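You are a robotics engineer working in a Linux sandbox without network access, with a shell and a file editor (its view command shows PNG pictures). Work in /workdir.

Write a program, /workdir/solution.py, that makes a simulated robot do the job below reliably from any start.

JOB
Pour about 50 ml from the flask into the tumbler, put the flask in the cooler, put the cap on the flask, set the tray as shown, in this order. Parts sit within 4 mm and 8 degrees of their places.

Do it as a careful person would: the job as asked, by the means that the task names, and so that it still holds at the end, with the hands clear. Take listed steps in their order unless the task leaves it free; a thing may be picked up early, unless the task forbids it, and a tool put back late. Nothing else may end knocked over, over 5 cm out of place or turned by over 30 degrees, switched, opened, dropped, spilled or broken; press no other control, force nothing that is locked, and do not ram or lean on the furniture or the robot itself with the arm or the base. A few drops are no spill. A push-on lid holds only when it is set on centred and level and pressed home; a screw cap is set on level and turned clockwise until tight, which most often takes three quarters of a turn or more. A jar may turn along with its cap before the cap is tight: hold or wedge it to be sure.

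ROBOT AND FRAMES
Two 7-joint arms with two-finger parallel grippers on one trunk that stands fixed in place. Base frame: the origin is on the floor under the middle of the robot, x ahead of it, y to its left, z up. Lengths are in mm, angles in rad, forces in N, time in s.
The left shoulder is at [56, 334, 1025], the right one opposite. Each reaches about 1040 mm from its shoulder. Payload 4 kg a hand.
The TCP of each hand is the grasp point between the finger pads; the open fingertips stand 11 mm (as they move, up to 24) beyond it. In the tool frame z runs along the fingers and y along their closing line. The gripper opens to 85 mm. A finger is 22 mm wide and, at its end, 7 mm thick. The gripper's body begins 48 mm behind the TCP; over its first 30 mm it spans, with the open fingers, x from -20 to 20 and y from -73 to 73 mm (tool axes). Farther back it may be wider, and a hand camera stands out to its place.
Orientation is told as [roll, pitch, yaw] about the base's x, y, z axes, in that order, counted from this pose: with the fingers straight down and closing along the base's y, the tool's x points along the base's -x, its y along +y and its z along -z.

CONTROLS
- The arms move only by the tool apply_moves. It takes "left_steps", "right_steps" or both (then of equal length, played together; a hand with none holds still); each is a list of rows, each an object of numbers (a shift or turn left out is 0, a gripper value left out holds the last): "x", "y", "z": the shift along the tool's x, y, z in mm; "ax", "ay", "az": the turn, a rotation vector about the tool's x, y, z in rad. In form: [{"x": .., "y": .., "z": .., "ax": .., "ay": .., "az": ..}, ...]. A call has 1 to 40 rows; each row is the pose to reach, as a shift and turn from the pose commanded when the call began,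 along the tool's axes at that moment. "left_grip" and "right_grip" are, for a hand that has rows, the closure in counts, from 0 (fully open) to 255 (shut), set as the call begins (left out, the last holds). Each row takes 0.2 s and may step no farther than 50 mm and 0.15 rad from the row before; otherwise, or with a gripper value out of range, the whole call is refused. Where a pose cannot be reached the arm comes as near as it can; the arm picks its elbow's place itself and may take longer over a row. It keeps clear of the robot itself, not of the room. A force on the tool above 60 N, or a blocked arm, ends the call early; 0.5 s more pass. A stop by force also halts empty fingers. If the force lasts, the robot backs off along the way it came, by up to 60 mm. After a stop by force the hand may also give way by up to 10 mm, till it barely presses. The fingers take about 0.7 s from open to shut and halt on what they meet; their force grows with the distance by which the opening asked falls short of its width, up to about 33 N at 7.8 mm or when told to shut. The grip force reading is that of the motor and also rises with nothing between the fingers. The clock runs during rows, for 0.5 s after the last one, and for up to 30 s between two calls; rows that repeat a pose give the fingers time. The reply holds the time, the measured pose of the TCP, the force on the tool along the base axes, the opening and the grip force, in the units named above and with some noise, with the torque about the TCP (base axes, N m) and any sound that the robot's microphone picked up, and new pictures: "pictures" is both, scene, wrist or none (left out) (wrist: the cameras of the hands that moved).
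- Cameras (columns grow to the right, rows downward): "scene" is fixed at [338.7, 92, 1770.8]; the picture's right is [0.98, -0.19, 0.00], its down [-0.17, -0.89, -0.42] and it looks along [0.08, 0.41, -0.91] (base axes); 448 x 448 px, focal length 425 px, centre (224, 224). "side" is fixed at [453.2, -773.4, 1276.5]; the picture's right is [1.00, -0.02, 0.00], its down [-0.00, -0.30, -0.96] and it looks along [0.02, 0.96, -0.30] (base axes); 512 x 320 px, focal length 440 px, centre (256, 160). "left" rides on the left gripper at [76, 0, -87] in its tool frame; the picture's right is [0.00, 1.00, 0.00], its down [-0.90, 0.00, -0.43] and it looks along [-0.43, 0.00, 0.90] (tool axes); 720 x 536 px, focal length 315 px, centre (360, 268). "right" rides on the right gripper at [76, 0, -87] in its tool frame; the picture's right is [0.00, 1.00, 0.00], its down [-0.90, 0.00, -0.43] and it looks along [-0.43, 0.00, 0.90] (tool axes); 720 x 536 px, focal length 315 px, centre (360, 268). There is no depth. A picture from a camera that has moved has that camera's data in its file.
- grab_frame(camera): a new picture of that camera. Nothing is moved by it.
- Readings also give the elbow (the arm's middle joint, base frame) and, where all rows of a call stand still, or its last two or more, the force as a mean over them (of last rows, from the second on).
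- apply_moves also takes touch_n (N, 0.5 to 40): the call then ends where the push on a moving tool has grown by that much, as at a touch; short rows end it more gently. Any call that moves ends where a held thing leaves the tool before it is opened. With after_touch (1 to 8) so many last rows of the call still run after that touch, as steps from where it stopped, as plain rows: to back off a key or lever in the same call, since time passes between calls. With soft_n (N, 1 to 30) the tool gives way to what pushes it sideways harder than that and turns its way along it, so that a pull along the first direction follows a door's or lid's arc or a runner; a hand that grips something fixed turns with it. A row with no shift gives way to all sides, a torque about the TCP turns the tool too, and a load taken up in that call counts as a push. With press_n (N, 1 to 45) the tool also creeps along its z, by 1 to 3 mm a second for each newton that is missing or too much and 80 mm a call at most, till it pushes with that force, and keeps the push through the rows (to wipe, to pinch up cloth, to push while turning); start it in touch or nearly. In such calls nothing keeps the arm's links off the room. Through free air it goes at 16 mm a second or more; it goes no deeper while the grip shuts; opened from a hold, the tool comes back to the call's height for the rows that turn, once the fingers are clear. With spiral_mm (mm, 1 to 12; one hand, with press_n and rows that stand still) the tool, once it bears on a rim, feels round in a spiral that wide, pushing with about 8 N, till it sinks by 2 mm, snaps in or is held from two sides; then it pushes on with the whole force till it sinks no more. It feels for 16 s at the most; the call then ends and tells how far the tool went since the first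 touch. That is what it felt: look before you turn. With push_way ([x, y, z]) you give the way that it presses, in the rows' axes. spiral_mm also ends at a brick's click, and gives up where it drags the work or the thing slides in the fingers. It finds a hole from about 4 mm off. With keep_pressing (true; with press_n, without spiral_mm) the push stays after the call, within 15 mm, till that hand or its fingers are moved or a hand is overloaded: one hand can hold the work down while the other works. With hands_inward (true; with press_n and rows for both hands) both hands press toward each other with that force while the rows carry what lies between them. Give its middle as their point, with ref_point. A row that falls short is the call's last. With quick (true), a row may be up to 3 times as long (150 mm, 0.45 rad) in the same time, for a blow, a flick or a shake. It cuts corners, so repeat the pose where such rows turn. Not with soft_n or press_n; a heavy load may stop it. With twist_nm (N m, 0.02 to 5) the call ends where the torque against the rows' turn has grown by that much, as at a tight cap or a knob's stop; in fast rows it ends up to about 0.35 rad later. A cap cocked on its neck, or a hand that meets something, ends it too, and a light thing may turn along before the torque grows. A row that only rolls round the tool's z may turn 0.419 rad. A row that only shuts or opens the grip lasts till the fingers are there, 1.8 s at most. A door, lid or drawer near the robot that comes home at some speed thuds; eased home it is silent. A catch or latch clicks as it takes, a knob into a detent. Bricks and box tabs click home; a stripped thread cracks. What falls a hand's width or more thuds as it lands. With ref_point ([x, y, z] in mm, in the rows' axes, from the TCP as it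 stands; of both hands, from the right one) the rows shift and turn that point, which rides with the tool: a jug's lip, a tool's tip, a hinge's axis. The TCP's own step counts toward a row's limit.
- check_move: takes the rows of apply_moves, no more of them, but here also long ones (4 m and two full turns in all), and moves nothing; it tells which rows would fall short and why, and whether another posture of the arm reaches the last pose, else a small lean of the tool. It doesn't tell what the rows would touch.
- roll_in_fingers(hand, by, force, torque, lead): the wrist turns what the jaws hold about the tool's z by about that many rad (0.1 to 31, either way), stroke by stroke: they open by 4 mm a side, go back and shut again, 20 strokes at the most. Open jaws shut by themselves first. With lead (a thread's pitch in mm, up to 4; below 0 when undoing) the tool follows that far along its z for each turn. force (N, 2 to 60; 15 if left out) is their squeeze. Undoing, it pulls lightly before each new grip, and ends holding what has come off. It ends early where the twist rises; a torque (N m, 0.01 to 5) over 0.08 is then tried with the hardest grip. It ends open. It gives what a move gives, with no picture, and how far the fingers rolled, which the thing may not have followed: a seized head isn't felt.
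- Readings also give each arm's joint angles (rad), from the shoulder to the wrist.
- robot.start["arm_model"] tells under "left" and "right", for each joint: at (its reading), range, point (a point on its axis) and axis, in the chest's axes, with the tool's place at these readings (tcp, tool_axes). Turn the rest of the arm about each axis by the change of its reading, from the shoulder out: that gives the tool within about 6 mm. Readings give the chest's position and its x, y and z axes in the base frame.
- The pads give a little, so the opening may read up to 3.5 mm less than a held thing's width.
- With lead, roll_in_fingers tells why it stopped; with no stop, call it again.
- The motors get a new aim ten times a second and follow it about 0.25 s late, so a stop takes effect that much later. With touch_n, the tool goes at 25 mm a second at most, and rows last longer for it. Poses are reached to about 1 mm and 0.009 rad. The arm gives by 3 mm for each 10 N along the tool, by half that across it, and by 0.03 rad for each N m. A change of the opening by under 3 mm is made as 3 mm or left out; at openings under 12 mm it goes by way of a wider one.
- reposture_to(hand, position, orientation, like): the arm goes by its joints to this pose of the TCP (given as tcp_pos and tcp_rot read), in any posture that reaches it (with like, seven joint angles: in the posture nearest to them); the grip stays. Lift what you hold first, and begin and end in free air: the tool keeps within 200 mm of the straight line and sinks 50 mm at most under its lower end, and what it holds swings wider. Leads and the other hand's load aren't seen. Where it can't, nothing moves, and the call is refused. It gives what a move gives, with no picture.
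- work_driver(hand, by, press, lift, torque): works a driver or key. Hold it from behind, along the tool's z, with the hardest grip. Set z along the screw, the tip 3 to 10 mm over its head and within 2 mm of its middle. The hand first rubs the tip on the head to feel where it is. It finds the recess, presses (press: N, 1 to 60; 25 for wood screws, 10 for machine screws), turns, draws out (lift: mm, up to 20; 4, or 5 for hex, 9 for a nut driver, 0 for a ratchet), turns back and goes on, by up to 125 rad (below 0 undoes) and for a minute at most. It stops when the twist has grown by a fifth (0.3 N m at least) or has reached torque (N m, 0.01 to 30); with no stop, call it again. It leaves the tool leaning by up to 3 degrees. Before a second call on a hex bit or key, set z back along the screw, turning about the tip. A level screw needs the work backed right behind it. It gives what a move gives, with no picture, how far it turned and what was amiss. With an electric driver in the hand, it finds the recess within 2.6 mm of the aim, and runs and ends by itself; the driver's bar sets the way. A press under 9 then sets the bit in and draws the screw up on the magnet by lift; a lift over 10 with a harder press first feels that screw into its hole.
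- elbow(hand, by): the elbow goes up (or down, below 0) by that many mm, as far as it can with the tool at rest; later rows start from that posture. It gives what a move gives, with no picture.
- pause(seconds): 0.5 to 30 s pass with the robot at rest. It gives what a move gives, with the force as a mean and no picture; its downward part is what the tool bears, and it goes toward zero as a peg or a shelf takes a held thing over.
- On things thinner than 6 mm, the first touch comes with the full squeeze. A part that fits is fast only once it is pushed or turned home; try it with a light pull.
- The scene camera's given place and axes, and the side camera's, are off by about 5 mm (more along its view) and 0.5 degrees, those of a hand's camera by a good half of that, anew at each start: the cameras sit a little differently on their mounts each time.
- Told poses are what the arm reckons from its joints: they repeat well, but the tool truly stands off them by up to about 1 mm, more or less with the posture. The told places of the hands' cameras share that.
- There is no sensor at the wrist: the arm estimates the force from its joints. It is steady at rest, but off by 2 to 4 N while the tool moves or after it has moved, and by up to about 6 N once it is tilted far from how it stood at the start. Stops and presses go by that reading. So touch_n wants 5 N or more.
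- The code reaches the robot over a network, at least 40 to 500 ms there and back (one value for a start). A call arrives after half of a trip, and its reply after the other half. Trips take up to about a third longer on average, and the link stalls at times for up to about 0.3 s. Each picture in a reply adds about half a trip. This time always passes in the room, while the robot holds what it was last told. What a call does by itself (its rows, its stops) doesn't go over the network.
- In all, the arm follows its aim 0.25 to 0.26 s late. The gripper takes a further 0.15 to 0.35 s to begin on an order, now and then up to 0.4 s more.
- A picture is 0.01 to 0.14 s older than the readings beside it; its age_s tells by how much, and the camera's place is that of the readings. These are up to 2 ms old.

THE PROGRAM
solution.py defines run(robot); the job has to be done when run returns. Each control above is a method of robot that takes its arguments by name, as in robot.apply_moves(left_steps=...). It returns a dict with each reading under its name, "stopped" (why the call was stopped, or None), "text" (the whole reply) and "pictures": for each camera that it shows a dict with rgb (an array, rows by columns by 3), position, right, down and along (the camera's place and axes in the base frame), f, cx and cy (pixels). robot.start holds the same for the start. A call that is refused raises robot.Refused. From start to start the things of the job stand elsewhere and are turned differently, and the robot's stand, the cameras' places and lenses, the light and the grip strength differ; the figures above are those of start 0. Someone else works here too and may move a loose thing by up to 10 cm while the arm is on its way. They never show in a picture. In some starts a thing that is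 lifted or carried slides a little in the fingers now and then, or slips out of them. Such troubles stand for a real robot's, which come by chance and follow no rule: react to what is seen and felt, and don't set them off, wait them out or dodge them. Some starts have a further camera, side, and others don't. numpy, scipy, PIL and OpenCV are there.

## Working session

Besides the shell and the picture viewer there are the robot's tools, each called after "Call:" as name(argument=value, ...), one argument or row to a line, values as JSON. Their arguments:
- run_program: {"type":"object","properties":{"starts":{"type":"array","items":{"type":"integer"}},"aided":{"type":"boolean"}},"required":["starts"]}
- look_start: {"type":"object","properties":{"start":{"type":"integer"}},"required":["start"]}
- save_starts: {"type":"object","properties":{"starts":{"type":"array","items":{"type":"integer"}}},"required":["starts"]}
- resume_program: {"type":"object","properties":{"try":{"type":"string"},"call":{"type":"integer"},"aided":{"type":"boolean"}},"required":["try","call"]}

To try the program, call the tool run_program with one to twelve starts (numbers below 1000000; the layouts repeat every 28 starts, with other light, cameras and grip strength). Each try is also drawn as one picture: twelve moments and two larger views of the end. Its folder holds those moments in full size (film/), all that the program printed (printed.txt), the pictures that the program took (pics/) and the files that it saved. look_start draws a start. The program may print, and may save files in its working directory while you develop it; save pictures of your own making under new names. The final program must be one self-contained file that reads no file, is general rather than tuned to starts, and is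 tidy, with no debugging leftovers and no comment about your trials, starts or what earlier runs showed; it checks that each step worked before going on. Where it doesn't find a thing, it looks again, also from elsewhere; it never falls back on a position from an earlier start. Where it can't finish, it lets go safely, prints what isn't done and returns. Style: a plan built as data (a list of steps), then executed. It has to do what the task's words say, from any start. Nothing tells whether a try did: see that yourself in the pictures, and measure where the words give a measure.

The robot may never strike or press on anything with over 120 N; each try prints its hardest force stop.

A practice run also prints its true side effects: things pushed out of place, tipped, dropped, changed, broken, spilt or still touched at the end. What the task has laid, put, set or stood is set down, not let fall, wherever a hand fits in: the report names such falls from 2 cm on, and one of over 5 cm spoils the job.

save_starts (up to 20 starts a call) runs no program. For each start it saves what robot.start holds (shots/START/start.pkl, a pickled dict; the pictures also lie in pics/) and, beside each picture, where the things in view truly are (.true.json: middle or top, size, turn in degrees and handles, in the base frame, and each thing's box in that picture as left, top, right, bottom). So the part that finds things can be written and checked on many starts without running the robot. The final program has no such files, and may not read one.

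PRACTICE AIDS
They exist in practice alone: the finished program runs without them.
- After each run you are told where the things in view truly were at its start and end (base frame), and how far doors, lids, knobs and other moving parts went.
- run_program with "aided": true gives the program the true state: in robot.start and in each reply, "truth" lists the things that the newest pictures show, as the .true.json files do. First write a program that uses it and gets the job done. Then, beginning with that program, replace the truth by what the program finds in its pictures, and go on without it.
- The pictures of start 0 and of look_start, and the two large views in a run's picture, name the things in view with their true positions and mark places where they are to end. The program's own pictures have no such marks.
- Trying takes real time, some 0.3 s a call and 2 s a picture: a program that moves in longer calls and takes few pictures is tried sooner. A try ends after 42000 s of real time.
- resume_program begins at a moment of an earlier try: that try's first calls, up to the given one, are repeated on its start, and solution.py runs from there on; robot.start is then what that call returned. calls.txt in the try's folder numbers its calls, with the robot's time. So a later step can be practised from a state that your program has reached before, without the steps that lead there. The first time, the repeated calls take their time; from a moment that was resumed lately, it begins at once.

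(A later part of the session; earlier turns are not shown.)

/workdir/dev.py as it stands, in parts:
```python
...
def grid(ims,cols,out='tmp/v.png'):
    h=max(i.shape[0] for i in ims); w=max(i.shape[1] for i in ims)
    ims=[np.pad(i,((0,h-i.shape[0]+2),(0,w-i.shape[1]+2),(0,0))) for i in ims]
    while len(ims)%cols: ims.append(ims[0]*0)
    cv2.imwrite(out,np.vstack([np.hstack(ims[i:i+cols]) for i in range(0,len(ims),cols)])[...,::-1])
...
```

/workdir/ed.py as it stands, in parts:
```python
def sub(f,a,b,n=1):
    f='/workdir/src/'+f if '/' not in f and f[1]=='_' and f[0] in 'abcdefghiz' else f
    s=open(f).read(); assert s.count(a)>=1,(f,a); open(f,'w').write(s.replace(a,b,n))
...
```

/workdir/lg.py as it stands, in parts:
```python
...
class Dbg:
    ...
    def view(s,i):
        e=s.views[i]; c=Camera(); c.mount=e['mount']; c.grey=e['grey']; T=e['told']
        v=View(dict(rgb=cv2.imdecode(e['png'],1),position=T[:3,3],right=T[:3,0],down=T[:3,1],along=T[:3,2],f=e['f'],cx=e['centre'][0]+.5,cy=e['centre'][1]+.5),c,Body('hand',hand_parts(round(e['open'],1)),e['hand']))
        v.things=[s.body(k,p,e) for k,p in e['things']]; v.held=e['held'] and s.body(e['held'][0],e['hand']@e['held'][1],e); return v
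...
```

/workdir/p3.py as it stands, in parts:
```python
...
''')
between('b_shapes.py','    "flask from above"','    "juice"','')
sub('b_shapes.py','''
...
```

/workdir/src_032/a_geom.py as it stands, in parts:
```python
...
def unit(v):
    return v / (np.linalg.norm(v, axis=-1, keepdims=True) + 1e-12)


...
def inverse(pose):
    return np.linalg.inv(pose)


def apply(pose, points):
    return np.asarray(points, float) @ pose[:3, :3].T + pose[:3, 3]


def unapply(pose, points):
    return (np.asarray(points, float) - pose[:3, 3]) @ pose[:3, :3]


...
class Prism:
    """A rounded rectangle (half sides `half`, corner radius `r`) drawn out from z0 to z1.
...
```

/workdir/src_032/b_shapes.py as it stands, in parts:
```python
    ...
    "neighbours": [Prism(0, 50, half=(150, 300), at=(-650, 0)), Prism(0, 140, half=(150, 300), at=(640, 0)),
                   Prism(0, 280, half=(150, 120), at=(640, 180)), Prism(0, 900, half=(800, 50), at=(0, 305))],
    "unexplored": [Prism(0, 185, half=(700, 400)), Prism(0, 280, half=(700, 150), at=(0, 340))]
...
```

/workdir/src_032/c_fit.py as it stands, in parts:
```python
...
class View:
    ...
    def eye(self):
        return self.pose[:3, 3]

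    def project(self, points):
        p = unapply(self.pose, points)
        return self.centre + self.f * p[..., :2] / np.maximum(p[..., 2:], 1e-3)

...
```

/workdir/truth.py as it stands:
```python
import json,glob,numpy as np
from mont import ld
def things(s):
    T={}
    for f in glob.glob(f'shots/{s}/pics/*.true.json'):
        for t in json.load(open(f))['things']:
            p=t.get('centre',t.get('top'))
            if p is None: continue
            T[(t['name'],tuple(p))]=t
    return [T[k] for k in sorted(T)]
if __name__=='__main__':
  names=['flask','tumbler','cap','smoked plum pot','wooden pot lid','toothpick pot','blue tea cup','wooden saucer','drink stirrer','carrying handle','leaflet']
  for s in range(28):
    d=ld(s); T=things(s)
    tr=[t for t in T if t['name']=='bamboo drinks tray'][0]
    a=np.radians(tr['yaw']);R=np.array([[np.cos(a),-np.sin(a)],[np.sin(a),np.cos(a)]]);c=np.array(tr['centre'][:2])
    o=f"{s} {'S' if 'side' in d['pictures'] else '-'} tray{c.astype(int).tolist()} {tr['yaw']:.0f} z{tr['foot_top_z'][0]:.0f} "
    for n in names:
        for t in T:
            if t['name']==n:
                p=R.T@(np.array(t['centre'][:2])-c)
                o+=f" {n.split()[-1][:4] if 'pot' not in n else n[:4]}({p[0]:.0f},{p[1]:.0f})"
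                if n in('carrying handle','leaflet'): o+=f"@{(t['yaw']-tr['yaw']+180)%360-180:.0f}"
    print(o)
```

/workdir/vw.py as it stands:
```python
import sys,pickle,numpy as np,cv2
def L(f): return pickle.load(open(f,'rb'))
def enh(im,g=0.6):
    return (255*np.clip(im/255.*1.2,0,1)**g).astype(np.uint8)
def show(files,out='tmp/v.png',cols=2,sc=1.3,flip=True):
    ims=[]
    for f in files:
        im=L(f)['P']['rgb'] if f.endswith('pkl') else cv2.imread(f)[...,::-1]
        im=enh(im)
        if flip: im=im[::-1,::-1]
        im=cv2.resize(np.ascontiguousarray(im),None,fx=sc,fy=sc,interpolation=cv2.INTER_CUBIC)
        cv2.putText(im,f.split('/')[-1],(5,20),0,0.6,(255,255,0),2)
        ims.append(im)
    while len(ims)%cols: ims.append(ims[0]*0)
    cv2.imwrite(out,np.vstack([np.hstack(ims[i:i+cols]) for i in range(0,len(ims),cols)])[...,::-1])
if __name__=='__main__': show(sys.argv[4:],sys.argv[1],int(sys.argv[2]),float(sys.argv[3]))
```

```bash
cd /workdir; cat lg.py dev.py ed.py; ls runs | tail -15; ls runs/036_start14 | head; ls shots/14 shots/14/pics
```

```text
from dev import *
import sys
np.set_printoptions(precision=2)
class Dbg:
    def __init__(s,r):
        s.r=r; d=L(f'runs/{r}/dbg.pkl'); s.log,s.views,s.fits=d['log'],d['views'],d['fits']
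    def view(s,i):
        e=s.views[i]; c=Camera(); c.mount=e['mount']; c.grey=e['grey']; T=e['told']
        v=View(dict(rgb=cv2.imdecode(e['png'],1),position=T[:3,3],right=T[:3,0],down=T[:3,1],along=T[:3,2],f=e['f'],cx=e['centre'][0]+.5,cy=e['centre'][1]+.5),c,Body('hand',hand_parts(round(e['open'],1)),e['hand']))
        v.things=[s.body(k,p,e) for k,p in e['things']]; v.held=e['held'] and s.body(e['held'][0],e['hand']@e['held'][1],e); return v
    def body(s,k,p,e): return filled_flask(p,e['level']) if k=='flask' else make(k,p)
    def show(s,a,b):
        for e in s.log[a:b]:
            by=[x for x in e['by'] if x not in('play','follow','call','view','<module>')][-2:]
            o=f"{e['n']} {e['arm'][0]} {'/'.join(by)} "
            if e['control']=='grab_frame':
                i=[k for k,v in enumerate(s.views) if v['n']==e['n']]; o+=f'view{i}'
                for f in s.fits:
                    if f['views']==i: d=inverse(f['before'])@f['after']; o+=f" {f['kind']} {f['s']:.2f} {f['after'][:3,3]-f['before'][:3,3]} {np.degrees(np.linalg.norm(rotvec_of(d))):.1f}d"
            else: o+=f"{e['control'] if e['control']!='apply_moves' else ''} {e['opt'] or ''} {e['pose'][:3,3]} w{e['open']} F{e['force']} {e['extra'] or ''}"
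            print(o)
    def pics(s,idx,cols=3,sc=.9,crop=None,over=True):
        ims=[]
        for i in idx:
            v=s.view(i); F=[f for f in s.fits if f['views']==[i]]
            B=[s.body(f['kind'],f['after'],s.views[i]) for f in F if f['kind']!='tray'][-1:] if over else []
            im=overlay(v,B,[t for t in v.things if not B or gap(t.pose,B[0].pose)>9],sc=sc,crop=crop,flip=True); cv2.putText(im,str(i),(5,20),0,.7,(255,255,0),2); ims.append(im)
        grid(ims,cols)
if __name__=='__main__':
    D=Dbg(sys.argv[1]); a=list(map(int,sys.argv[2:]))
    for x,y in zip(a[::2],a[1::2]): D.show(x,y)
import glob,pickle,os
exec(''.join(open(f).read() for f in sorted(glob.glob('/workdir/src/*.py'))),globals())
from vw import L,enh
def loadview(f,mounts):
    d=L(f); st=d['st']; P=d['P']
    h=min(('left','right'),key=lambda h:np.linalg.norm(np.array(st[h+'_tcp_pos'])-P['position']))
    v=View(P,mounts[h],Body('hand',hand_parts(st[h+'_grip_width']),tool_pose(st,h))); v.name=f; v.side=h; v.truth=d.get('truth')
    return v
def overlay(v,bodies,others=(),sc=2,crop=None,match=None,flip=False):
    im=cv2.resize(enh(v.rgb),None,fx=sc,fy=sc,interpolation=cv2.INTER_CUBIC); allp=[]
    for b in bodies:
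        if b.kind=='hand': px=v.project(b.lines(v.eye)[:,:3]); w=np.ones(len(px))
        else:
            t=Trace(v,b,[o for o in others if o is not b],3); px=t.pixels
            if not len(t): continue
            o,w=t.match(1.5); w=w*(np.abs(o)<1)
        allp.append(px)
        for p,k in zip(px,w):
            if np.abs(p).max()<5000: cv2.circle(im,tuple(np.round(((p+.5)*sc-.5)*16).astype(int).tolist()),14,(0,255,0) if k>.5 else (255,0,255),-1,cv2.LINE_AA,4)
    if crop:
        p=np.vstack(allp or [np.array([[360,280.]])]); c=((p.min(0)+p.max(0))/2*sc).astype(int); im=cv2.getRectSubPix(im,(crop,crop) if np.isscalar(crop) else crop,tuple(map(float,c)))
    return im[::-1,::-1].copy() if flip else im
def grid(ims,cols,out='tmp/v.png'):
    h=max(i.shape[0] for i in ims); w=max(i.shape[1] for i in ims)
    ims=[np.pad(i,((0,h-i.shape[0]+2),(0,w-i.shape[1]+2),(0,0))) for i in ims]
    while len(ims)%cols: ims.append(ims[0]*0)
    cv2.imwrite(out,np.vstack([np.hstack(ims[i:i+cols]) for i in range(0,len(ims),cols)])[...,::-1])
np.set_printoptions(precision=2,suppress=True,linewidth=160)
import copy
class Sub(Body):
    def __init__(s,body,i,code):
        p=copy.copy(body.parts[i]); p.edges=code; s.kind=body.kind; s.parts=[p]; s.pose=body.pose; s.full=body
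    def hides(s,p,e,m): return s.full.hides(p,e,m)
def dimcols(t,sub):
    """columns: dx,dy,dr(bottom),dz,dr(top) in the part's frame"""
    part=sub.parts[0]; T=sub.pose@part.pose; p=unapply(T,t.points); push=t.push@T[:3,:3]
    q=np.maximum(np.abs(p[:,:2])-part.half+.0,0)*np.sign(p[:,:2])
    if part.r==0 or (part.wall and part.wall>part.r and part.edges in 'iIfF'):
        a=np.abs(p[:,:2])-part.half; q=(a>=a.max(1,keepdims=True))*np.sign(p[:,:2])
    n=unit(q); u=(p[:,2]-part.z0)/(part.z1-part.z0); r=(push[:,:2]*n).sum(1)
    return push[:,0],push[:,1],r,push[:,2],u
def survey(run):
    d=L(f'runs/{run}/data.pkl'); mounts={h:Camera() for h in('left','right')}; V=[]; T={}
    for e in d:
        for t in e.get('truth') or []:
            p=t.get('centre',t.get('top'))
            if p is not None and not any(k[0]==t['name'] and np.linalg.norm(np.subtract(k[1],p))<5 for k in T): T[(t['name'],tuple(p))]=t
        if e['name']=='scene': S=View(e['P'],Camera()); continue
        h=e['side']; v=View(e['P'],mounts[h],Body('hand',hand_parts(e['st'][h+'_grip_width']),tool_pose(e['st'],h))); v.name=e['name']; v.side=h; V.append(v)
    return S,V,list(T.values()),mounts
NAMES={'bamboo drinks tray':'tray','flask':'flask','tumbler':'tumbler','cap':'cap','smoked plum pot':'pot','wooden pot lid':'lid','toothpick pot':'picks','blue tea cup':'cup','wooden saucer':'saucer','drink stirrer':'stirrer','carrying handle':'handle','drilled block':'block'}
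def truebodies(T):
    out=[]
    for t in T:
        k=NAMES.get(t['name'])
        if k: out.append(make(k,upright(*t['centre'][:2],745 if k in('stirrer','handle') else 740,np.radians(t['yaw']+(90 if k=='block' else 0)))))
    return out
def calibrated(r):
    S,V,T,m=survey(r); mm,tp,told=L('tmp/cal.pkl')[r]
    for h in m: m[h].mount[:]=mm[h]
    for v,t in zip(V,told): v.told=t
    B=[b for b in truebodies(T) if b.kind!='tray']+[make('tray',tp)]
    for t in T:
        if t['name']=='leaflet' and abs(unapply(tp,t['centre'])[0])<300: B.append(make('leaflet',upright(*t['centre'][:2],740,np.radians(t['yaw']))@upright(0,-96,0))); break
    return S,V,B,make('tray',tp)
RUNS=sorted(os.path.basename(os.path.dirname(f)) for f in glob.glob('/workdir/runs/*/data.pkl'))
def sub(f,a,b,n=1):
    f='/workdir/src/'+f if '/' not in f and f[1]=='_' and f[0] in 'abcdefghiz' else f
    s=open(f).read(); assert s.count(a)>=1,(f,a); open(f,'w').write(s.replace(a,b,n))
def between(f,a,b,new):
    f='/workdir/src/'+f
    s=open(f).read(); i=s.index(a); j=s.index(b,i) if b else len(s); open(f,'w').write(s[:i]+new+s[j:])
032_start266
032_start267
032_start268
032_start269
032_start270
032_start276
033_start262
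034_start262
035_start262
036_start0
036_start12
036_start14
036_start20
036_start5
036_start9
calls.txt
dbg.pkl
film
film.png
pics
printed.txt
solution.py
shots/14:
pics
start.pkl

shots/14/pics:
000_left.json
000_left.png
000_left.true.json
000_right.json
000_right.png
000_right.true.json
000_scene.json
000_scene.png
000_scene.true.json
000_side.json
000_side.png
000_side.true.json
```

```bash
cd /workdir; cat > sill.py <<'E'
from lg import *
ims=[]
for r in ('036_start14','036_start0','036_start12','036_start5','036_start9','036_start20'):
    D=Dbg(r); T=[v['table'] for v in D.views if v['table'] is not None][-1]
    best=[]
    for i,e in enumerate(D.views[:40]):
        Tm=e['told']; p=unapply(Tm,apply(T,[(300,215,90),(200,215,90),(420,215,90)]))
        px=e['centre']+e['f']*p[:,:2]/p[:,2:]
        if (p[:,2]>0).all(): best.append((np.abs((px-e['centre'])/(360,268)).max(),i))
    best.sort()
    for _,i in best[:1]:
        v=D.view(i); im=enh(v.rgb).copy()
        for z,c in ((0,(255,0,0)),(100,(0,255,0))):
            for x in range(-100,501,100):
                for y in (175,225):
                    p=v.project(apply(T,(x,y,z))); cv2.circle(im,tuple(p.astype(int).tolist()),2,c,-1)
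        cv2.putText(im,f'{r} {i}',(5,20),0,.7,(255,255,0),2); ims.append(im)
grid(ims,2)
E
python sill.py
```

```text
(no output)
```

View /workdir/tmp/v.png

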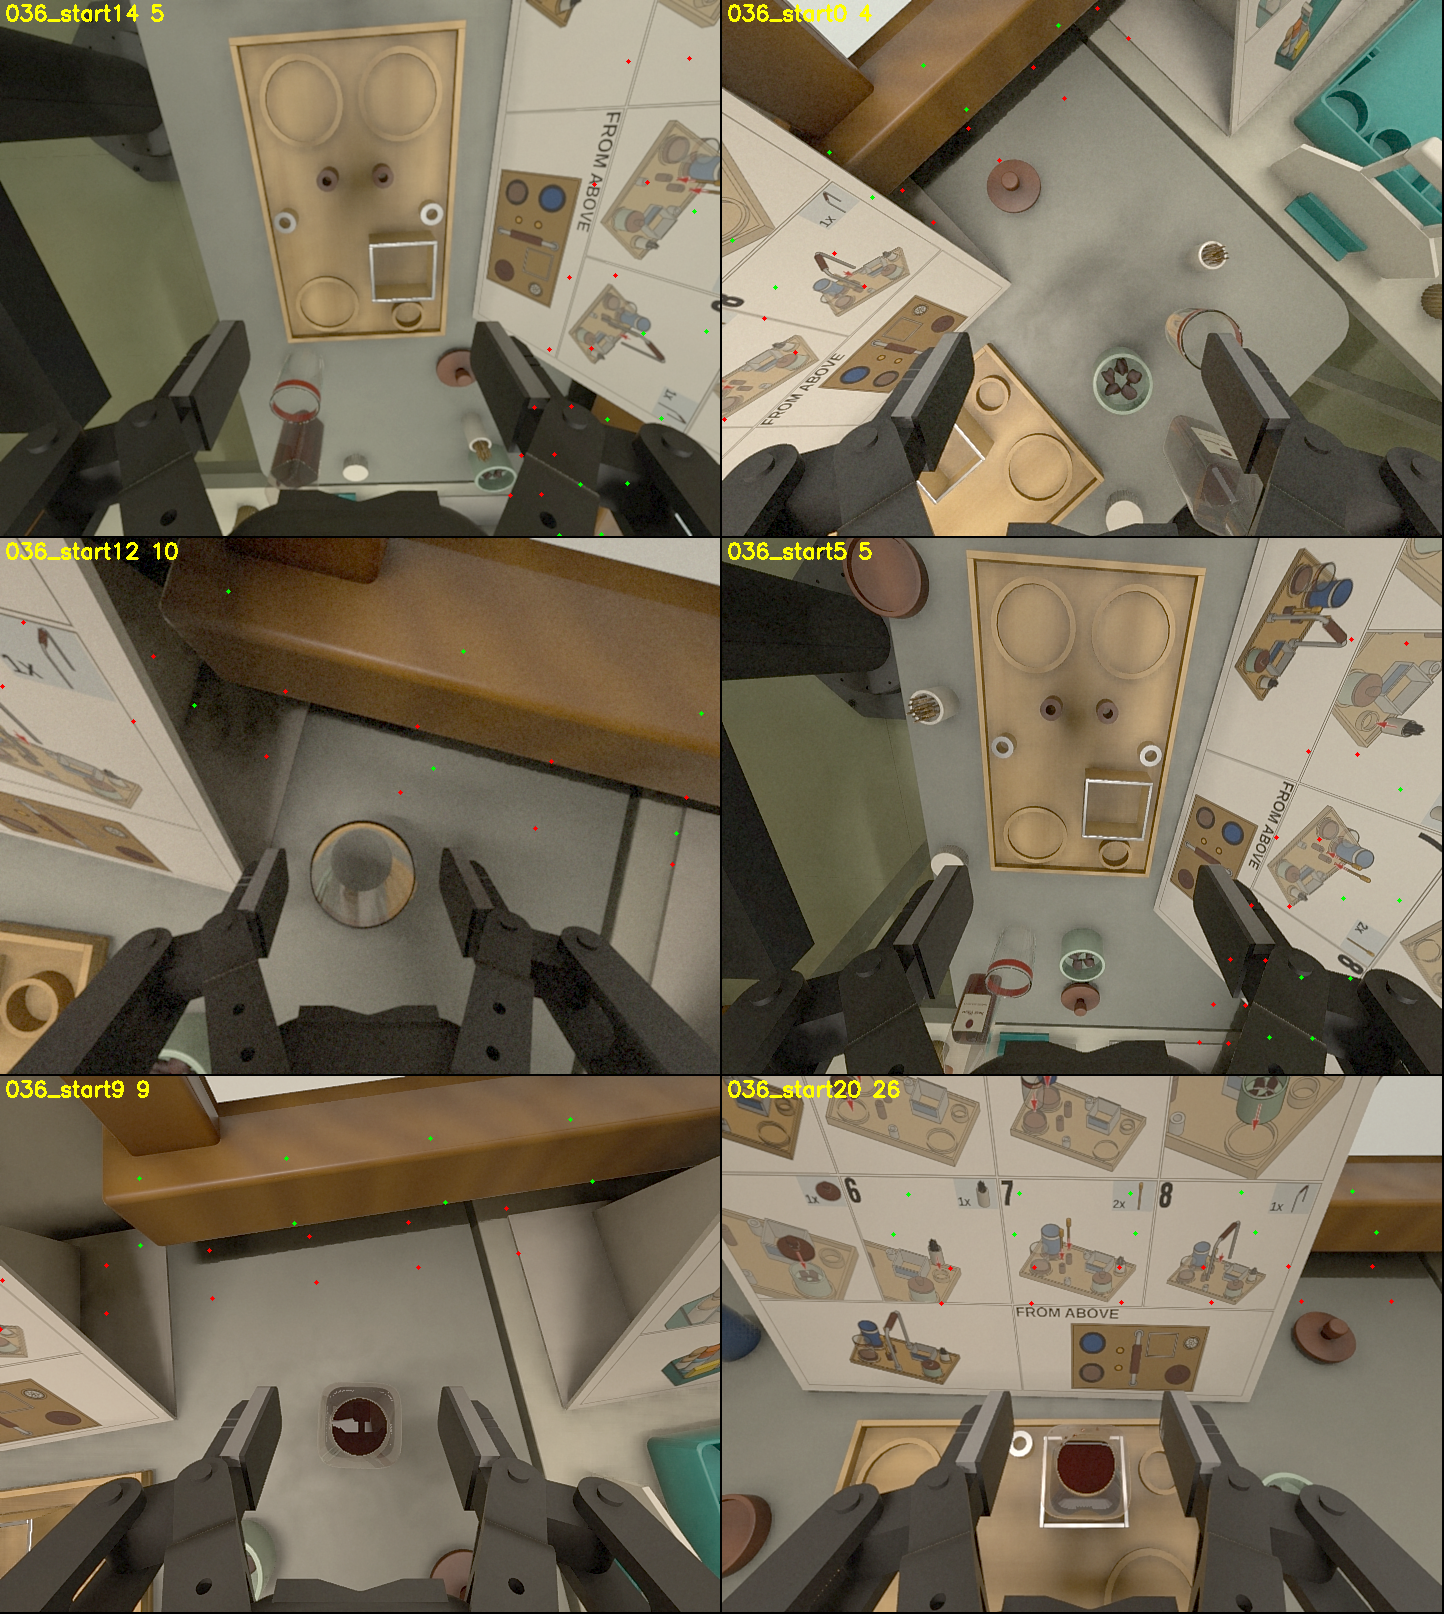

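```bash
cd /workdir; cat > sill2.py <<'E'
from lg import *
def ray(r,i,px):
    D=Dbg(r); T=[v['table'] for v in D.views if v['table'] is not None][-1]; v=D.view(i)
    P=inverse(T)@v.pose; d=unit(P[:3,:3]@np.r_[(np.array(px)-v.centre)/v.f,1]); return P[:3,3],d
def tri(rs):
    A=sum(np.eye(3)-np.outer(d,d) for o,d in rs); b=sum((np.eye(3)-np.outer(d,d))@o for o,d in rs); p=np.linalg.solve(A,b)
    return p,[round(np.linalg.norm((np.eye(3)-np.outer(d,d))@(p-o)),1) for o,d in rs],[o for o,d in rs]
print(tri([ray('036_start9',9,(105,124)),ray('036_start12',10,(162,67))]))
print(tri([ray('036_start9',9,(153,167)),ray('036_start12',10,(220,137))]))
print(tri([ray('036_start9',9,(218,67)),ray('036_start12',10,(378,44)),ray('036_start0',4,(150,100))]))
# lines along x: intersect planes in (y,z)
def yz(rs):
    A=np.array([[d[2],-d[1]] for o,d in rs]); b=np.array([d[2]*o[1]-d[1]*o[2] for o,d in rs]); return np.linalg.lstsq(A,b,rcond=None)[:2]
print('top',yz([ray('036_start9',9,(400,90)),ray('036_start12',10,(500,150)),ray('036_start20',26,(650,125))]))
print('bottom',yz([ray('036_start9',9,(400,135)),ray('036_start12',10,(500,207)),ray('036_start20',26,(650,175))]))
E
python sill2.py; cat runs/036_start14/printed.txt | cut -c1-250
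```

```text
(array([177.32, 211.06, 101.45]), [np.float64(0.8), np.float64(0.8)], [array([324.74,  52.05, 285.57]), array([276.67, 146.34, 225.52])])
(array([180.21, 205.71,  54.29]), [np.float64(0.7), np.float64(0.7)], [array([324.74,  52.05, 285.57]), array([276.67, 146.34, 225.52])])
(array([254.15, 246.12,  94.05]), [np.float64(3.4), np.float64(4.7), np.float64(6.4)], [array([324.74,  52.05, 285.57]), array([276.67, 146.34, 225.52]), array([268.52,  13.54, 340.91])])
top (array([215.21,  94.7 ]), array([15.47]))
bottom (array([214.02,  37.11]), array([0.11]))
The tumbler holds about 48 ml.
far stirrer: the hand did not arrive (drop 302); trying again
handle: the hand did not arrive (drop 440); trying again
handle: the hand did not arrive (out of reach); trying again
handle: the hand did not arrive (stopped in row 5 (right hand): the arm was blocked (hand on something outside); the commanded pose is now the measured one); trying again
handle: the hand did not arrive (out of reach); trying again
handle: the hand did not arrive (stopped in row 5 (right hand): the arm was blocked (hand on something outside); the commanded pose is now the measured one); trying again
FAILED handle Trouble('the hand did not arrive (out of reach)') 721
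finding t 37 | juice int 46 | flask in  12 0.6 | cap on th 34 0.0 | far sauce 21 0.5 | near sauc 24 0.4 | cup on th 25 0.6 | tumbler o 21 0.7 | plum pot 21 0.7 | lid on th 27 0.0 | toothpick 21 0.3 | far stirr 108 0.3 | near stir 22 1.9
```

```bash
cd /workdir; cat fake.py; cat t_res.py; for s in 0 12 9; do echo "== $s"; cut -c1-220 runs/036_start$s/printed.txt; done
```

```text
"""planner-only dry run on all layouts"""
import sys,time,pickle
import dev
from dev import *
import truth
class R:
    class Refused(Exception): pass
    def __init__(s,n):
        s.start=pickle.load(open(f'shots/{n}/start.pkl','rb')); s.P={h:tool_pose(s.start,h) for h in('left','right')}; s.w={h:85. for h in s.P}; s.rows=0; s.job=None; s.low=99
    def rep(s):
        o={'stopped':None,'text':'','heard':'snap'}
        for h,P in s.P.items():
            o[h+'_tcp_pos']=P[:3,3].copy(); o[h+'_tcp_rot']=Rotation.from_matrix(P[:3,:3]@np.diag([-1.,1,-1])).as_euler('xyz'); o[h+'_grip_width']=s.w[h]; o[h+'_joint angles']=[0,1,0,1,0,1,0]; o[h+'_elbow']=[0,0,2000]
        return o
    def apply_moves(s,**k):
        for h in s.P:
            if h+'_steps' in k:
                r=k[h+'_steps']; s.rows+=len(r); assert len(r)<=40; last=np.eye(4)
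                for x in r:
                    T=frame([x[c] for c in 'xyz'],[x['a'+c] for c in 'xyz'])
                    if stride(last,T,50,.15)>1: raise s.Refused('step')
                    last=T
                s.P[h]=s.P[h]@T
                if h+'_grip' in k: s.w[h]=85.7-.337*k[h+'_grip'] if k[h+'_grip']<250 else s.want
        return s.rep()
    def check_move(s,**k): return s.rep()
    def reposture_to(s,hand,position,orientation,like):
        s.P[hand]=tool_pose({hand+'_tcp_pos':position,hand+'_tcp_rot':orientation},hand); return s.rep()
def setup(n):
    r=R(n); j=Job(r); T=truth.things(n); B=truebodies(T); seen=[]
    for b in B:
        if not any(o.kind==b.kind and gap(o.pose,b.pose)<8 for o in seen): seen.append(b)
    j.tray=[b for b in seen if b.kind=='tray'][0]; j.loose=[b for b in seen if b.kind not in('tray','block')]
    h=[b for b in j.loose if b.kind=='handle'][0]; st=[b for b in j.loose if b.kind=='stirrer'][0]
    if unapply(h.pose,st.pos)[0]<0: h.pose=h.pose@upright(0,0,0,np.pi)
    j.loose.append(make('block',h.pose@upright(18,0,-5)))
    tb,lf,cap=L('tmp/rooms.pkl')[n]
    if n in(22,23): tb=tb@upright(0,-15 if n==22 else -35,0)
    if n in(20,22): lf=tb@upright(8,70,0)
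    j.table=make('table',tb); j.room=make('neighbours',tb); j.leaflet=make('leaflet',lf)
    if not any(b.kind=='cap' for b in j.loose): j.loose.append(make('cap',cap))
    for k in set(LOOSE):
      while sum(b.kind==k for b in j.loose)<LOOSE.count(k):
        if k!='cap': print('missing',k)
        c=[make(k,j.tray.pose@upright(x,y,0)) for x in range(190,400,20) for y in range(-130,120,20)]
        j.loose.append(max(c,key=lambda b:min(85,min(gap(b.pose,o.pose) for o in j.loose))))
    reach={a:np.linalg.norm((a.shoulder-j.tray.pos)[:2]) for a in j.arms}; j.workers=[a for a in j.arms if reach[a]<=max(800,min(reach.values()))]
    j.level=65
    for a in j.arms: r.P[a.name]=a.home; a.state.update(r.rep()); a.aim=a.pose
    return r,j
Arm.view=lambda s: type('V',(),dict(hand=Body('h',[],s.pose)))
def rest(s,a): s.robot.P[a.name]=a.home; a.state.update(s.robot.rep()); a.aim=a.pose
Job.rest=rest
Job.confirm=lambda *a,**k: True
Job.refit_tray=lambda *a,**k: True
Job.watch=lambda s,arm,*a: arm.view()
_co=Job.close_on
def close_on(s,arm,body,width,least): s.robot.want=width-1; s.note=f"{arm.name[0]}{np.degrees(np.arccos(min(1,-arm.pose[2,2]))):.0f}"; r=_co(s,arm,body,width,least); s.robot.want=0; return r
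Job.close_on=close_on
_ch=Job.cheapest
def cheapest(s,*a):
    r=_ch(s,*a); s.cost=r[0]; return r
Job.cheapest=cheapest
_pg=Job.plan_grasp
def gauge(s):
    fl=s.nearest('flask'); arm=min(s.workers,key=lambda a:np.linalg.norm(a.shoulder-fl.pos)); own=np.arctan2(*(fl.pos-arm.shoulder)[1::-1])
    for t in(.9,-.9): s.look(fl.pos+UP*60,250,own+t,[arm],1.)
    return 135.
Job.gauge_flask=gauge
dev.print=lambda *a,**k: LINES.append(a[0]) if 'trying' in str(a[0]) else None
for n in map(int,sys.argv[1:]) if __name__=='__main__' else ():
    r,j=setup(n); t=time.time(); o=[]; LINES=[]; q=iter([0,50]*9); dev.juice_in=lambda *a: next(q)
    for s in PLAN[1:]:
        try: carry_out(j,s); o.append(f'{j.note}:{j.cost:.1f}')
        except Trouble as e: o.append(f'FAIL'); break
    print(n,f'{time.time()-t:.0f}s {r.rows}rows',' '.join(o),sorted({l[:12]+l[l.index(':'):-13] for l in LINES}) or '',flush=True)

AM={'left': {'at': [0.06615, 0.35151, -0.63547, 1.31022, 0.2056, 1.54409, 2.4651], 'range': [[-3.05433, 3.05433], [-2.19911, 2.19911], [-3.05433, 3.05433], [0.03491, 2.53073], [-3.05433, 3.05433], [-2.04204, 2.04204], [-3.05433, 3.05433]], 'point': [[60.0, 330.0, -128.4], [60.4, 335.4, 0.0], [133.0, 336.9, 197.5], [201.4, 327.3, 396.3], [360.0, 191.8, 392.3], [442.4, 125.4, 389.5], [442.4, 125.1, 222.1]], 'axis': [[0.0, 0.0, -1.0], [0.066, 0.9978, 0.0], [0.3435, -0.0227, 0.9389], [0.6092, 0.7663, -0.2043], [0.7791, -0.6263, -0.0258], [0.6265, 0.7794, -0.0002], [0.0006, -0.0007, -1.0]], 'slides': [False, False, False, False, False, False, False], 'tcp': [442.4, 125.0, 80.0], 'tool_axes': [[-1.0, 0.0006, -0.0006], [0.0006, 1.0, -0.0007], [0.0006, -0.0007, -1.0]]}, 'right': {'at': [2.00329, -0.58975, 1.35926, 1.58336, 0.57893, 1.67709, 2.52549], 'range': [[-3.05433, 3.05433], [-2.19911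, 2.19911], [-3.05433, 3.05433], [0.03491, 2.53073], [-3.05433, 3.05433], [-2.04204, 2.04204], [-3.05433, 3.05433]], 'point': [[60.0, -330.0, -128.4], [64.9, -327.7, 0.0], [119.7, -431.3, 174.8], [165.4, -533.4, 353.1], [331.1, -409.5, 378.8], [417.0, -348.5, 390.1], [417.0, -348.4, 222.6]], 'axis': [[0.0, 0.0, 1.0], [-0.9079, -0.4192, 0.0], [-0.2332, 0.5049, -0.8311], [-0.5313, 0.6497, 0.5438], [-0.8115, -0.5746, -0.1064], [-0.5778, 0.8162, -0.0004], [-0.0004, 0.0001, 1.0]], 'slides': [False, False, False, False, False, False, False], 'tcp': [417.0, -348.4, 80.6], 'tool_axes': [[-1.0, 0.0, -0.0004], [0.0, 1.0, -0.0001], [0.0004, -0.0001, -1.0]]}}
PS=[[[-1.6281299962951683e-05, 0.9999999521258053, 0.0003090037322748866, 619.4067724849073], [-0.9999998984386346, -1.6142123117532752e-05, -0.00045040221244749783, -44.592389340943456], [-0.00045039720290846857, -0.00030901103402557515, 0.9999998508272591, 740.0000026775574], [0.0, 0.0, 0.0, 1.0]], [[-1.6281299962951683e-05, 0.9999999521258053, 0.0003090037322748866, 681.4068672045071], [-0.9999998984386346, -1.6142123117532752e-05, -0.00045040221244749783, -38.59339076194493], [-0.00045039720290846857, -0.00030901103402557515, 0.9999998508272591, 739.9835463766652], [0.0, 0.0, 0.0, 1.0]], [[0.019982387692101478, 0.9998002844062488, 0.0003090037322748866, 743.4064409225078], [-0.999800227946464, 0.019982525767440626, -0.00045040221244749783, -64.59438893298272], [-0.0004564869351445345, -0.00029994189033824017, 0.9999998508272591, 739.95267736528], [0.0, 0.0, 0.0, 1.0]], [[-0.006465674056660086, -0.9999790973110353, 0.0, 599.2862505243306], [0.9999790973110353, -0.006465674056660086, 0.0, 292.7108304683765], [0.0, 0.0, 1.0, 740.0], [0.0, 0.0, 0.0, 1.0]], [[0.23488811463032636, -0.8581583069104459, 0.45649960995164973, 590.6738113190966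], [0.04078838598103378, -0.46052344594753847, -0.8867099093286753, 379.4729911644283], [0.9711662479588519, 0.22689750111713944, -0.07316859170658441, 770.246710862665], [0.0, 0.0, 0.0, 1.0]]]
CS={'left': ([[0.9999976088421371, -0.0016026967240208119, -0.0014878417990906588, -1.397308810029051], [0.0015999563443787805, 0.9999970250281266, -0.0018412155205178543, -3.26536976026921], [0.001490788282886095, 0.0018388306359550376, 0.9999971981221688, 0.9133314029231555], [0.0, 0.0, 0.0, 1.0]], [-1.1418428421020508, 0.04551892355084419, 0.14013347029685974]), 'right': ([[0.9999941851099864, 0.0013448313397683134, 0.003133875377474741, -1.7663964858336423], [-0.0013367673920174931, 0.999995794215243, -0.0025738307569442465, 0.6763659560906995], [-0.0031373235653345904, 0.0025696265279862504, 0.9999917770763684, 1.2311657182761957], [0.0, 0.0, 0.0, 1.0]], [-1.1836662292480469, 0.04941260814666748, 0.18761128187179565])}
def run(robot):
    if 'arm_model' not in robot.start: robot.start['arm_model']=AM
    j=Job(robot); tp,tb,lf,bl,hp=map(np.array,PS)
    j.tray=make('tray',tp); j.table=make('table',tb); j.leaflet=make('leaflet',lf); j.room=make('neighbours',tb); j.loose=[make('block',bl)]; j.level=40
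    for s in PLAN[2:-1]: j.seated[s.name]=make(s.kind,j.place(s))
    for a in j.arms: a.camera.mount[:]=CS[a.name][0]; a.camera.grey=np.array(CS[a.name][1],np.float32)
    try:
        j.find_fallen('handle',bl[:3,3]); carry_out(j,PLAN[-1])
    finally: save(); j.withdraw()
== 0
The tumbler holds about 48 ml.
far stirrer: the hand did not arrive (drop 277); trying again
handle: the hand did not arrive (drop 384); trying again
finding t 24 | juice int 39 | flask in  12 0.9 | cap on th 35 0.0 | far sauce 21 0.5 | near sauc 21 0.2 | cup on th 22 1.0 | tumbler o 21 0.6 | plum pot 21 0.4 | lid on th 27 0.0 | toothpick 21 0.9 | far stirr 86 1.6 | n
== 12
The tumbler holds about 49 ml.
far stirrer: the hand did not arrive (drop 314); trying again
handle: the hand did not arrive (drop 436); trying again
handle: there is no clear way home for the hand; trying again
handle: there is no clear way home for the hand; trying again
handle: there is no clear way home for the hand; trying again
handle: there is no clear way home for the hand; trying again
FAILED handle Trouble('there is no clear way home for the hand') 744
finding t 37 | juice int 53 | flask in  12 1.3 | cap on th 36 0.0 | far sauce 24 0.4 | near sauc 21 0.5 | cup on th 21 1.0 | tumbler o 24 1.2 | plum pot 21 0.1 | lid on th 27 0.0 | toothpick 22 1.1 | far stirr 104 0.6 | 
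== 9
The tumbler holds about 47 ml.
far stirrer: the hand did not arrive (drop 280); trying again
handle: the hand did not arrive (drop 416); trying again
handle: the handle is not to be seen; trying again
handle: the handle is not to be seen; trying again
handle: the handle is not to be seen; trying again
handle: the handle is not to be seen; trying again
FAILED handle Trouble('the handle is not to be seen') 1413
finding t 25 | juice int 40 | flask in  12 0.9 | cap on th 28 0.0 | far sauce 21 0.2 | near sauc 21 0.8 | cup on th 22 0.3 | tumbler o 27 0.6 | plum pot 21 0.7 | lid on th 27 0.0 | toothpick 22 0.2 | far stirr 116 0.2 | 
```

```bash
cd /workdir; nproc; cp -r src src_036; (time (seq 0 27 | xargs -P 4 -n 7 python fake.py | sort -n > tmp/fake_before.txt)) 2>&1 | grep real
python - <<'E'
from ed import *
sub('b_shapes.py','''Prism(0, 900, half=(800, 50), at=(0, 305))],''','''Prism(0, 900, half=(800, 50), at=(0, 305)),
                   Prism(35, 105, half=(300, 25), at=(472, 230)), Prism(105, 900, half=(300, 10), at=(485, 247))],''')
E
seq 0 27 | xargs -P 4 -n 7 python fake.py | sort -n > tmp/fake_after.txt; diff <(cut -d' ' -f1,3- tmp/fake_before.txt) <(cut -d' ' -f1,3- tmp/fake_after.txt); grep -c FAIL tmp/fake_*.txt
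```

```text
2
real	0m36.204s
tmp/fake_after.txt:0
tmp/fake_before.txt:0Traceback (most recent call last):
  File "/workdir/fake.py", line 74, in <module>
    try: carry_out(j,s); o.append(f'{j.note}:{j.cost:.1f}')
         ~~~~~~~~~^^^^^
  File "<string>", line 2131, in carry_out
  File "<string>", line 1916, in recover
  File "<string>", line 1459, in review
  File "<string>", line 430, in __init__
AttributeError: type object 'V' has no attribute 'eye'
Traceback (most recent call last):
  File "/workdir/fake.py", line 74, in <module>
    try: carry_out(j,s); o.append(f'{j.note}:{j.cost:.1f}')
         ~~~~~~~~~^^^^^
  File "<string>", line 2131, in carry_out
  File "<string>", line 1916, in recover
  File "<string>", line 1459, in review
  File "<string>", line 430, in __init__
AttributeError: type object 'V' has no attribute 'eye'
Traceback (most recent call last):
  File "/workdir/fake.py", line 74, in <module>
    try: carry_out(j,s); o.append(f'{j.note}:{j.cost:.1f}')
         ~~~~~~~~~^^^^^
  File "<string>", line 2131, in carry_out
  File "<string>", line 1916, in recover
  File "<string>", line 1459, in review
  File "<string>", line 430, in __init__
AttributeError: type object 'V' has no attribute 'eye'
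Traceback (most recent call last):
  File "/workdir/fake.py", line 74, in <module>
    try: carry_out(j,s); o.append(f'{j.note}:{j.cost:.1f}')
         ~~~~~~~~~^^^^^
  File "<string>", line 2131, in carry_out
  File "<string>", line 1916, in recover
  File "<string>", line 1459, in review
  File "<string>", line 430, in __init__
AttributeError: type object 'V' has no attribute 'eye'
```

```bash
cd /workdir; python lg.py 036_start0 384 470 | cut -c1-210 | grep -v check_move | tail -50
```

```text
408 l go/travel  {'left_grip': 2} [ 81.1 709.7 964.4] w84.4 F[-1.1, -2.1, -0.8] 
409 l look_round/look view[114]
410 l travel/lift_elbow elbow {'hand': 'left', 'by': 36.58414776416794} [ 80.8 709.6 964.4] w84.4 F[0.4, -1.6, -1.8] 
412 l rest/travel   [  59.7  689.3 1024.6] w84.4 F[-0.6, -1.4, -1.1] 
414 l rest/travel   [  37.4  668.5 1084.7] w84.4 F[1.7, -0.8, 1.2] 
415 l rest/go_home reposture_to {'hand': 'left', 'position': [289.1979849916554, 757.234045698551, 1035.8034120278587], 'orientation': [-0.5060382862288137, 0.2676696480221932, 2.454505234334643], 'like': [-1.1
416 l rest/go_home reposture_to {'hand': 'left', 'position': [569.7013145898002, 607.7737360627398, 1128.3550878042772], 'orientation': [-1.037213240768344, -0.11992396282215556, 2.0003128305985363], 'like': [-
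417 l rest/go_home reposture_to {'hand': 'left', 'position': [569.809816382734, 607.3994313930909, 1128.2110105566678], 'orientation': [-0.9113172695038666, 0.6022873263768549, 2.484657004113774], 'like': [-0.5
418 l rest/go_home reposture_to {'hand': 'left', 'position': [570.0738408440636, 607.2287278270258, 1128.4671641528641], 'orientation': [0.00012042790289523708, 1.0416133793254736, -2.641366190396787], 'like': 
419 l rest/go_home reposture_to {'hand': 'left', 'position': [542.4292834067911, 592.1162856224239, 1091.4676128787014], 'orientation': [3.6699555997721234e-05, 0.5216112806940276, -2.6414795255947072], 'like':
420 l rest/go_home reposture_to {'hand': 'left', 'position': [456.36837292741507, 545.0952650137319, 1126.113810537063], 'orientation': [3.4987481214443505e-06, 0.0016091781263785077, -2.641523456858643], 'like
422 l go/travel  {'left_grip': 2} [ 483.   505.4 1040.8] w84.4 F[-1.4, 0.6, 0.5] 
423 l review/look view[115]
425 l go/travel  {'left_grip': 2} [ 480.4  430.1 1036.7] w84.4 F[-0.5, 0.0, -0.9] 
426 l review/look view[116]
428 l go/travel  {'left_grip': 2} [ 502.1  486.5 1041. ] w84.4 F[-0.5, 0.3, -1.8] 
429 l review/look view[117]
431 l go/travel  {'left_grip': 2} [626.5 176.7 996.7] w84.4 F[-1.2, -1.3, -1.5] 
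432 l look_aside/look view[118]
434 l go/travel  {'left_grip': 2} [733.1 346.1 996.7] w84.4 F[-0.1, -0.9, 0.2] 
435 l look_aside/look view[119]
437 l go/travel  {'left_grip': 2} [ 245.2  681.8 1003. ] w84.4 F[1.1, -0.5, -1.1] 
438 l look_aside/look view[120]
440 l go/travel  {'left_grip': 2} [351.9 748.9 996.7] w84.4 F[-1.3, 1.8, -0.5] 
441 l look_aside/look view[121]
443 l go/travel  {'left_grip': 158} [199.6 698.7 976.1] w32.8 F[-0.6, 0.6, 0.7] 
444 l fetch/take view[122] handle 0.69 [-1.14 -0.19  0.2 ] 0.9d
445 l take/move   [199. 699. 976.] w32.8 F[-1.5, 0.7, -0.5] 
446 l take/move  {'touch_n': 8} [198.8 699.1 941.3] w32.8 F[-0.4, -0.7, -0.9] 
447 l take/close_on view[123] handle 0.65 [-0.13  0.34  0.26] 0.1d
448 l close_on/grip  {'left_grip': 254} [198.8 699.1 941.5] w20.8 F[-0.4, -0.3, -0.6] 
449 l rise/move   [199.1 698.6 986.9] w20.8 F[-1.0, -0.1, -4.4] 
450 l close_on/watch view[124] handle 0.57 [ 0.29 -0.22  0.51] 0.1d handle 0.60 [ 0.45 -0.81  2.15] 0.2d handle 0.43 [ 0.32 -1.01  5.62] 0.1d handle 0.31 [ 3.87  2.42 -0.4 ] 1.5d handle 0.28 [ 4.01  2.12 -0.29]
452 l go/travel   [480.  488.4 964.6] w20.8 F[0.0, 0.5, -1.3] 
453 l seat/watch view[125] tray 0.77 [ 0.96  0.08 -0.02] 0.0d handle 0.64 [0.39 2.89 0.91] 1.0d handle 0.55 [ 0.89  3.16 -0.78] 1.2d handle 0.58 [0.48 2.6  7.78] 0.9d handle 0.40 [ 2.79  3.02 -1.15] 1.0d handle
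454 l seat/move   [479.7 488.6 964.2] w20.8 F[-0.4, 0.2, -2.3] 
455 l seat/move  {'touch_n': 6} [480.2 488.7 946. ] w20.8 F[-0.6, -0.8, -1.6] 
456 l seat/watch view[126] tray 0.75 [ 0.1  -1.01 -0.1 ] 0.0d handle 0.62 [0.4  2.45 0.03] 1.0d handle 0.67 [-0.04 -0.44  0.32] 0.2d handle 0.61 [-0.46 -0.18  7.73] 0.4d handle 0.47 [ 5.58  0.74 -1.37] 1.6d han
457 l seat/move   [480.2 488.4 946. ] w20.8 F[-1.5, -0.5, -1.5] 
458 l seat/move  {'touch_n': 6} [479.9 488.1 926.4] w20.8 F[-0.1, 1.6, -0.8] {'stopped': "stopped in row 17 (left hand): the force on the tool changed by as much as was asked; the commanded pose now lies on the
459 l seat/watch view[127] handle 0.52 [0.5  1.76 0.  ] 0.8d handle 0.55 [-0.4   0.43  0.27] 0.1d handle 0.54 [0.39 0.84 8.23] 0.7d handle 0.45 [ 1.53  3.16 -0.47] 1.0d handle 0.43 [0.01 4.69 0.3 ] 1.2d handle 
460 l release/grip  {'left_grip': 169} [480.  488.1 926.4] w28.4 F[-0.3, 1.5, -1.0] 
461 l release/move   [479.6 488.3 961.4] w28.4 F[-0.9, -0.3, 0.5] 
462 l press/grip  {'left_grip': 254} [479.6 488.4 961.5] w0.0 F[-0.9, -0.3, 0.6] 
464 l go/travel   [483.1 484.4 963.3] w0.0 F[-0.6, -0.1, -0.9] 
465 l press/move  {'touch_n': 6} [483.6 484.7 948.6] w0.0 F[-1.1, -0.3, 0.4] {'stopped': "stopped in row 12 (left hand): the force on the tool changed by as much as was asked; the commanded pose now lies on the
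466 l put/press  {'press_n': 15, 'push_way': [-2.7882461004853643e-20, -0.003999989333341866, 0.9999920000106666]} [484.7 484.5 948.3] w0.0 F[-1.4, 1.1, 14.9] 
467 l put/press  {'press_n': 25, 'push_way': [-0.00899987850049207, -0.0019999176672676803, 0.9999575003550403]} [484.1 484.8 947.4] w0.0 F[-6.8, -0.3, 25.3] {'heard': 'snap'}
468 l rise/move   [483.2 484.8 973. ] w0.0 F[-1.5, 0.6, -2.1] 
469 l press/grip  {'left_grip': 76} [483.2 484.8 972.8] w59.2 F[-1.3, 0.5, -2.1] 
```

```bash
cd /workdir; cut -c1-150 tmp/fake_after.txt; cut -d' ' -f1 tmp/fake_before.txt | tr '\n' ' '
```

```text
(no output)
```

```bash
cd /workdir; sed -i "s/^Job.gauge_flask=gauge/Job.gauge_flask=gauge\nJob.inspect=lambda *a: True\nJob.review=lambda *a: None\ndef _seat(s,arm,step):\n    poses=s.plan_seating(arm,arm.held,step)[1]\n    if poses is None: raise Trouble('cannot be brought')\n    s.go(arm,raised(poses[1],step.approach),then=[poses[1]]); arm.move(poses[1],5.)\nJob.seat=_seat\n_mv=Arm.move\ndef move(s,goal,step=20.,**o):\n    if step==2.0 and 'touch_n' in o: _mv(s,raised(goal,14)); return False\n    return _mv(s,goal,step,**o)\nArm.move=move/" fake.py; timeout 300 python fake.py 0 12
```

```text
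0 29s 1191rows l37:1.2 l37:0.2 l0:0.3 l0:1.1 l0:1.2 l0:0.0 l0:0.0 l0:0.3 l40:0.0 l11:1.4 l0:0.0 l0:0.0 l17:0.0 
12 35s 1166rows r53:0.9 r53:0.1 r11:0.6 l11:1.0 l20:1.1 l20:0.0 r11:0.0 r0:0.2 r0:0.0 r11:0.9 l20:0.0 l0:0.6 l21:0.8 
```

```bash
cd /workdir; export OMP_NUM_THREADS=1; (seq 0 27 | xargs -P 2 -n 14 python fake.py | sort -n > tmp/fake_after.txt); cut -c1-170 tmp/fake_after.txt
```

```text
0 27s 1191rows l37:1.2 l37:0.2 l0:0.3 l0:1.1 l0:1.2 l0:0.0 l0:0.0 l0:0.3 l40:0.0 l11:1.4 l0:0.0 l0:0.0 l17:0.0 
1 28s 1150rows r37:1.5 r37:0.5 r0:0.3 r0:1.1 r0:1.1 r29:0.1 r0:0.0 r0:0.3 r0:0.0 r11:1.0 r29:0.1 r29:0.1 r17:0.0 
2 48s 1189rows l45:1.2 l45:0.5 l0:0.3 l0:1.2 l0:1.3 l0:0.0 l0:0.0 l0:0.3 l11:0.0 l11:1.4 l29:0.2 l20:0.4 l17:0.3 
3 32s 1084rows r53:0.9 r53:0.1 r11:0.3 l11:0.9 l0:1.1 l40:0.1 r0:0.0 r0:0.2 r20:0.0 r11:1.0 l20:0.0 l20:0.0 l21:0.3 
4 32s 1088rows r45:1.1 r45:0.5 r29:0.3 l11:0.9 l0:1.1 l29:0.1 r11:0.0 r0:0.2 r29:0.0 r20:0.7 l20:0.0 l0:0.9 l21:0.3 
5 29s 1049rows r45:0.9 r45:0.2 r0:0.3 r0:1.1 r0:1.1 l0:0.1 r0:0.0 r0:0.2 r0:0.0 r20:0.7 l0:0.7 l0:0.0 l17:0.3 
6 26s 1102rows r45:1.1 r45:0.2 r20:0.3 l11:1.1 l20:0.9 l40:0.1 r11:0.0 r11:0.1 r20:0.0 r11:0.9 l20:0.0 l20:0.0 l21:0.3 
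7 45s 1130rows r53:0.9 r53:0.1 r20:0.8 l11:1.0 l0:1.1 l20:0.0 r11:0.0 r11:0.1 r0:0.0 r29:0.4 l20:0.0 l20:0.0 l21:0.0 
8 36s 1127rows r45:1.4 r45:0.6 r0:0.3 r0:1.1 r11:1.3 r0:0.0 r0:0.0 r0:0.2 r0:0.0 r11:0.9 r20:0.1 r29:0.1 r17:0.0 
9 31s 1115rows r37:1.4 r37:0.2 r0:0.3 r0:1.1 r0:1.1 r52:0.1 r0:0.0 r0:0.2 r0:0.0 r11:1.0 r20:0.1 r20:0.1 r17:0.0 
10 33s 1055rows r53:0.8 r53:0.1 r0:0.6 l11:1.0 l0:1.1 l20:0.0 r0:0.1 r0:0.2 r11:0.0 r29:0.5 l20:0.0 l0:0.3 l21:0.5 
11 28s 1149rows r45:1.6 r45:0.6 r0:0.3 r0:1.1 r0:1.1 r11:0.0 r0:0.0 r11:0.4 r0:0.0 r11:0.9 r29:0.1 r29:0.1 r17:0.0 
12 35s 1166rows r53:0.9 r53:0.1 r11:0.6 l11:1.0 l20:1.1 l20:0.0 r11:0.0 r0:0.2 r0:0.0 r11:0.9 l20:0.0 l0:0.6 l21:0.8 
13 30s 1077rows r53:0.8 r53:0.1 r11:0.3 l11:1.0 l20:1.0 l11:0.0 r11:0.0 r0:0.2 r0:0.0 r29:0.4 l20:0.0 l0:0.3 l21:0.5 
14 33s 1111rows r45:0.9 r45:0.2 r0:0.3 r0:1.1 l0:1.1 r0:0.0 r0:0.0 r20:0.1 r0:0.0 r20:0.7 r29:0.1 l0:0.7 r21:0.0 
15 29s 1101rows r45:1.1 r45:0.2 r11:0.3 l20:0.9 l0:1.1 l20:0.0 r11:0.0 r11:0.1 r0:0.0 r20:0.7 l20:0.0 l20:0.0 l26:0.5 
16 25s 1117rows l37:1.2 l37:0.1 l11:0.3 l0:1.1 l0:1.3 l0:0.0 l0:0.0 l0:0.3 l0:0.0 l11:1.4 l0:0.0 l0:0.0 l17:0.0 
17 34s 1107rows r45:1.1 r45:0.1 r0:0.3 l11:1.0 l0:1.1 l20:0.0 r0:0.0 r11:0.1 r0:0.0 r29:0.4 r29:0.1 l0:0.6 l21:0.7 
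18 29s 1098rows r53:1.0 r53:0.1 r11:0.6 r20:1.0 l0:1.1 l40:0.1 r11:0.0 r11:0.1 r11:0.0 r29:0.5 l20:0.0 r40:0.1 l26:0.6 
19 28s 1151rows r37:1.1 r37:0.5 r0:0.3 r0:1.1 r11:1.3 r0:0.0 r0:0.0 r11:0.4 r0:0.0 r11:0.9 r29:0.1 r29:0.1 r17:0.0 
20 50s 1184rows r53:0.8 r53:0.0 r11:0.7 l11:1.0 l0:1.1 l20:0.0 r0:0.0 r0:0.2 r20:0.0 r11:0.9 l20:0.0 l20:0.0 l21:0.2 
21 32s 1076rows r53:1.1 r53:0.1 r0:0.3 l11:1.0 l0:1.1 l20:0.0 r0:0.0 r0:0.2 r11:0.0 r29:0.5 l20:0.0 l20:0.0 l21:0.2 
22 48s 1238rows r45:1.1 r45:0.3 r0:0.3 l0:1.1 l11:0.9 l40:0.1 r0:0.0 r0:0.2 r20:0.0 r11:0.9 l0:0.6 l0:0.1 l17:0.3 
23 34s 1157rows r45:1.3 r45:0.3 r0:0.3 l11:0.9 l0:1.1 l40:0.1 r0:0.0 r20:0.1 r0:0.0 r11:0.9 r29:0.1 l20:0.0 l21:0.4 
24 50s 1240rows r45:1.0 r45:0.7 r0:0.3 r0:1.1 r0:1.1 r29:0.1 r0:0.0 r0:0.2 r0:0.0 r20:0.7 r29:0.1 r29:0.1 r17:0.0 
25 35s 1083rows r45:1.0 r45:0.2 r0:0.3 l11:1.0 l0:1.1 l20:0.0 r0:0.0 r0:0.2 r0:0.0 r20:0.7 l20:0.0 l0:0.5 l21:0.7 
26 31s 1134rows r45:0.9 r45:0.1 r11:0.6 l11:1.0 l20:1.0 l11:0.0 r11:0.0 r0:0.2 r0:0.0 r29:0.4 l20:0.0 l0:0.4 l21:0.6 
27 31s 1093rows r45:0.9 r45:0.2 r11:0.4 l11:1.0 l0:1.1 l20:0.0 r0:0.0 r0:0.2 r0:0.0 r20:0.7 l20:0.0 l0:0.7 l21:0.1 
```

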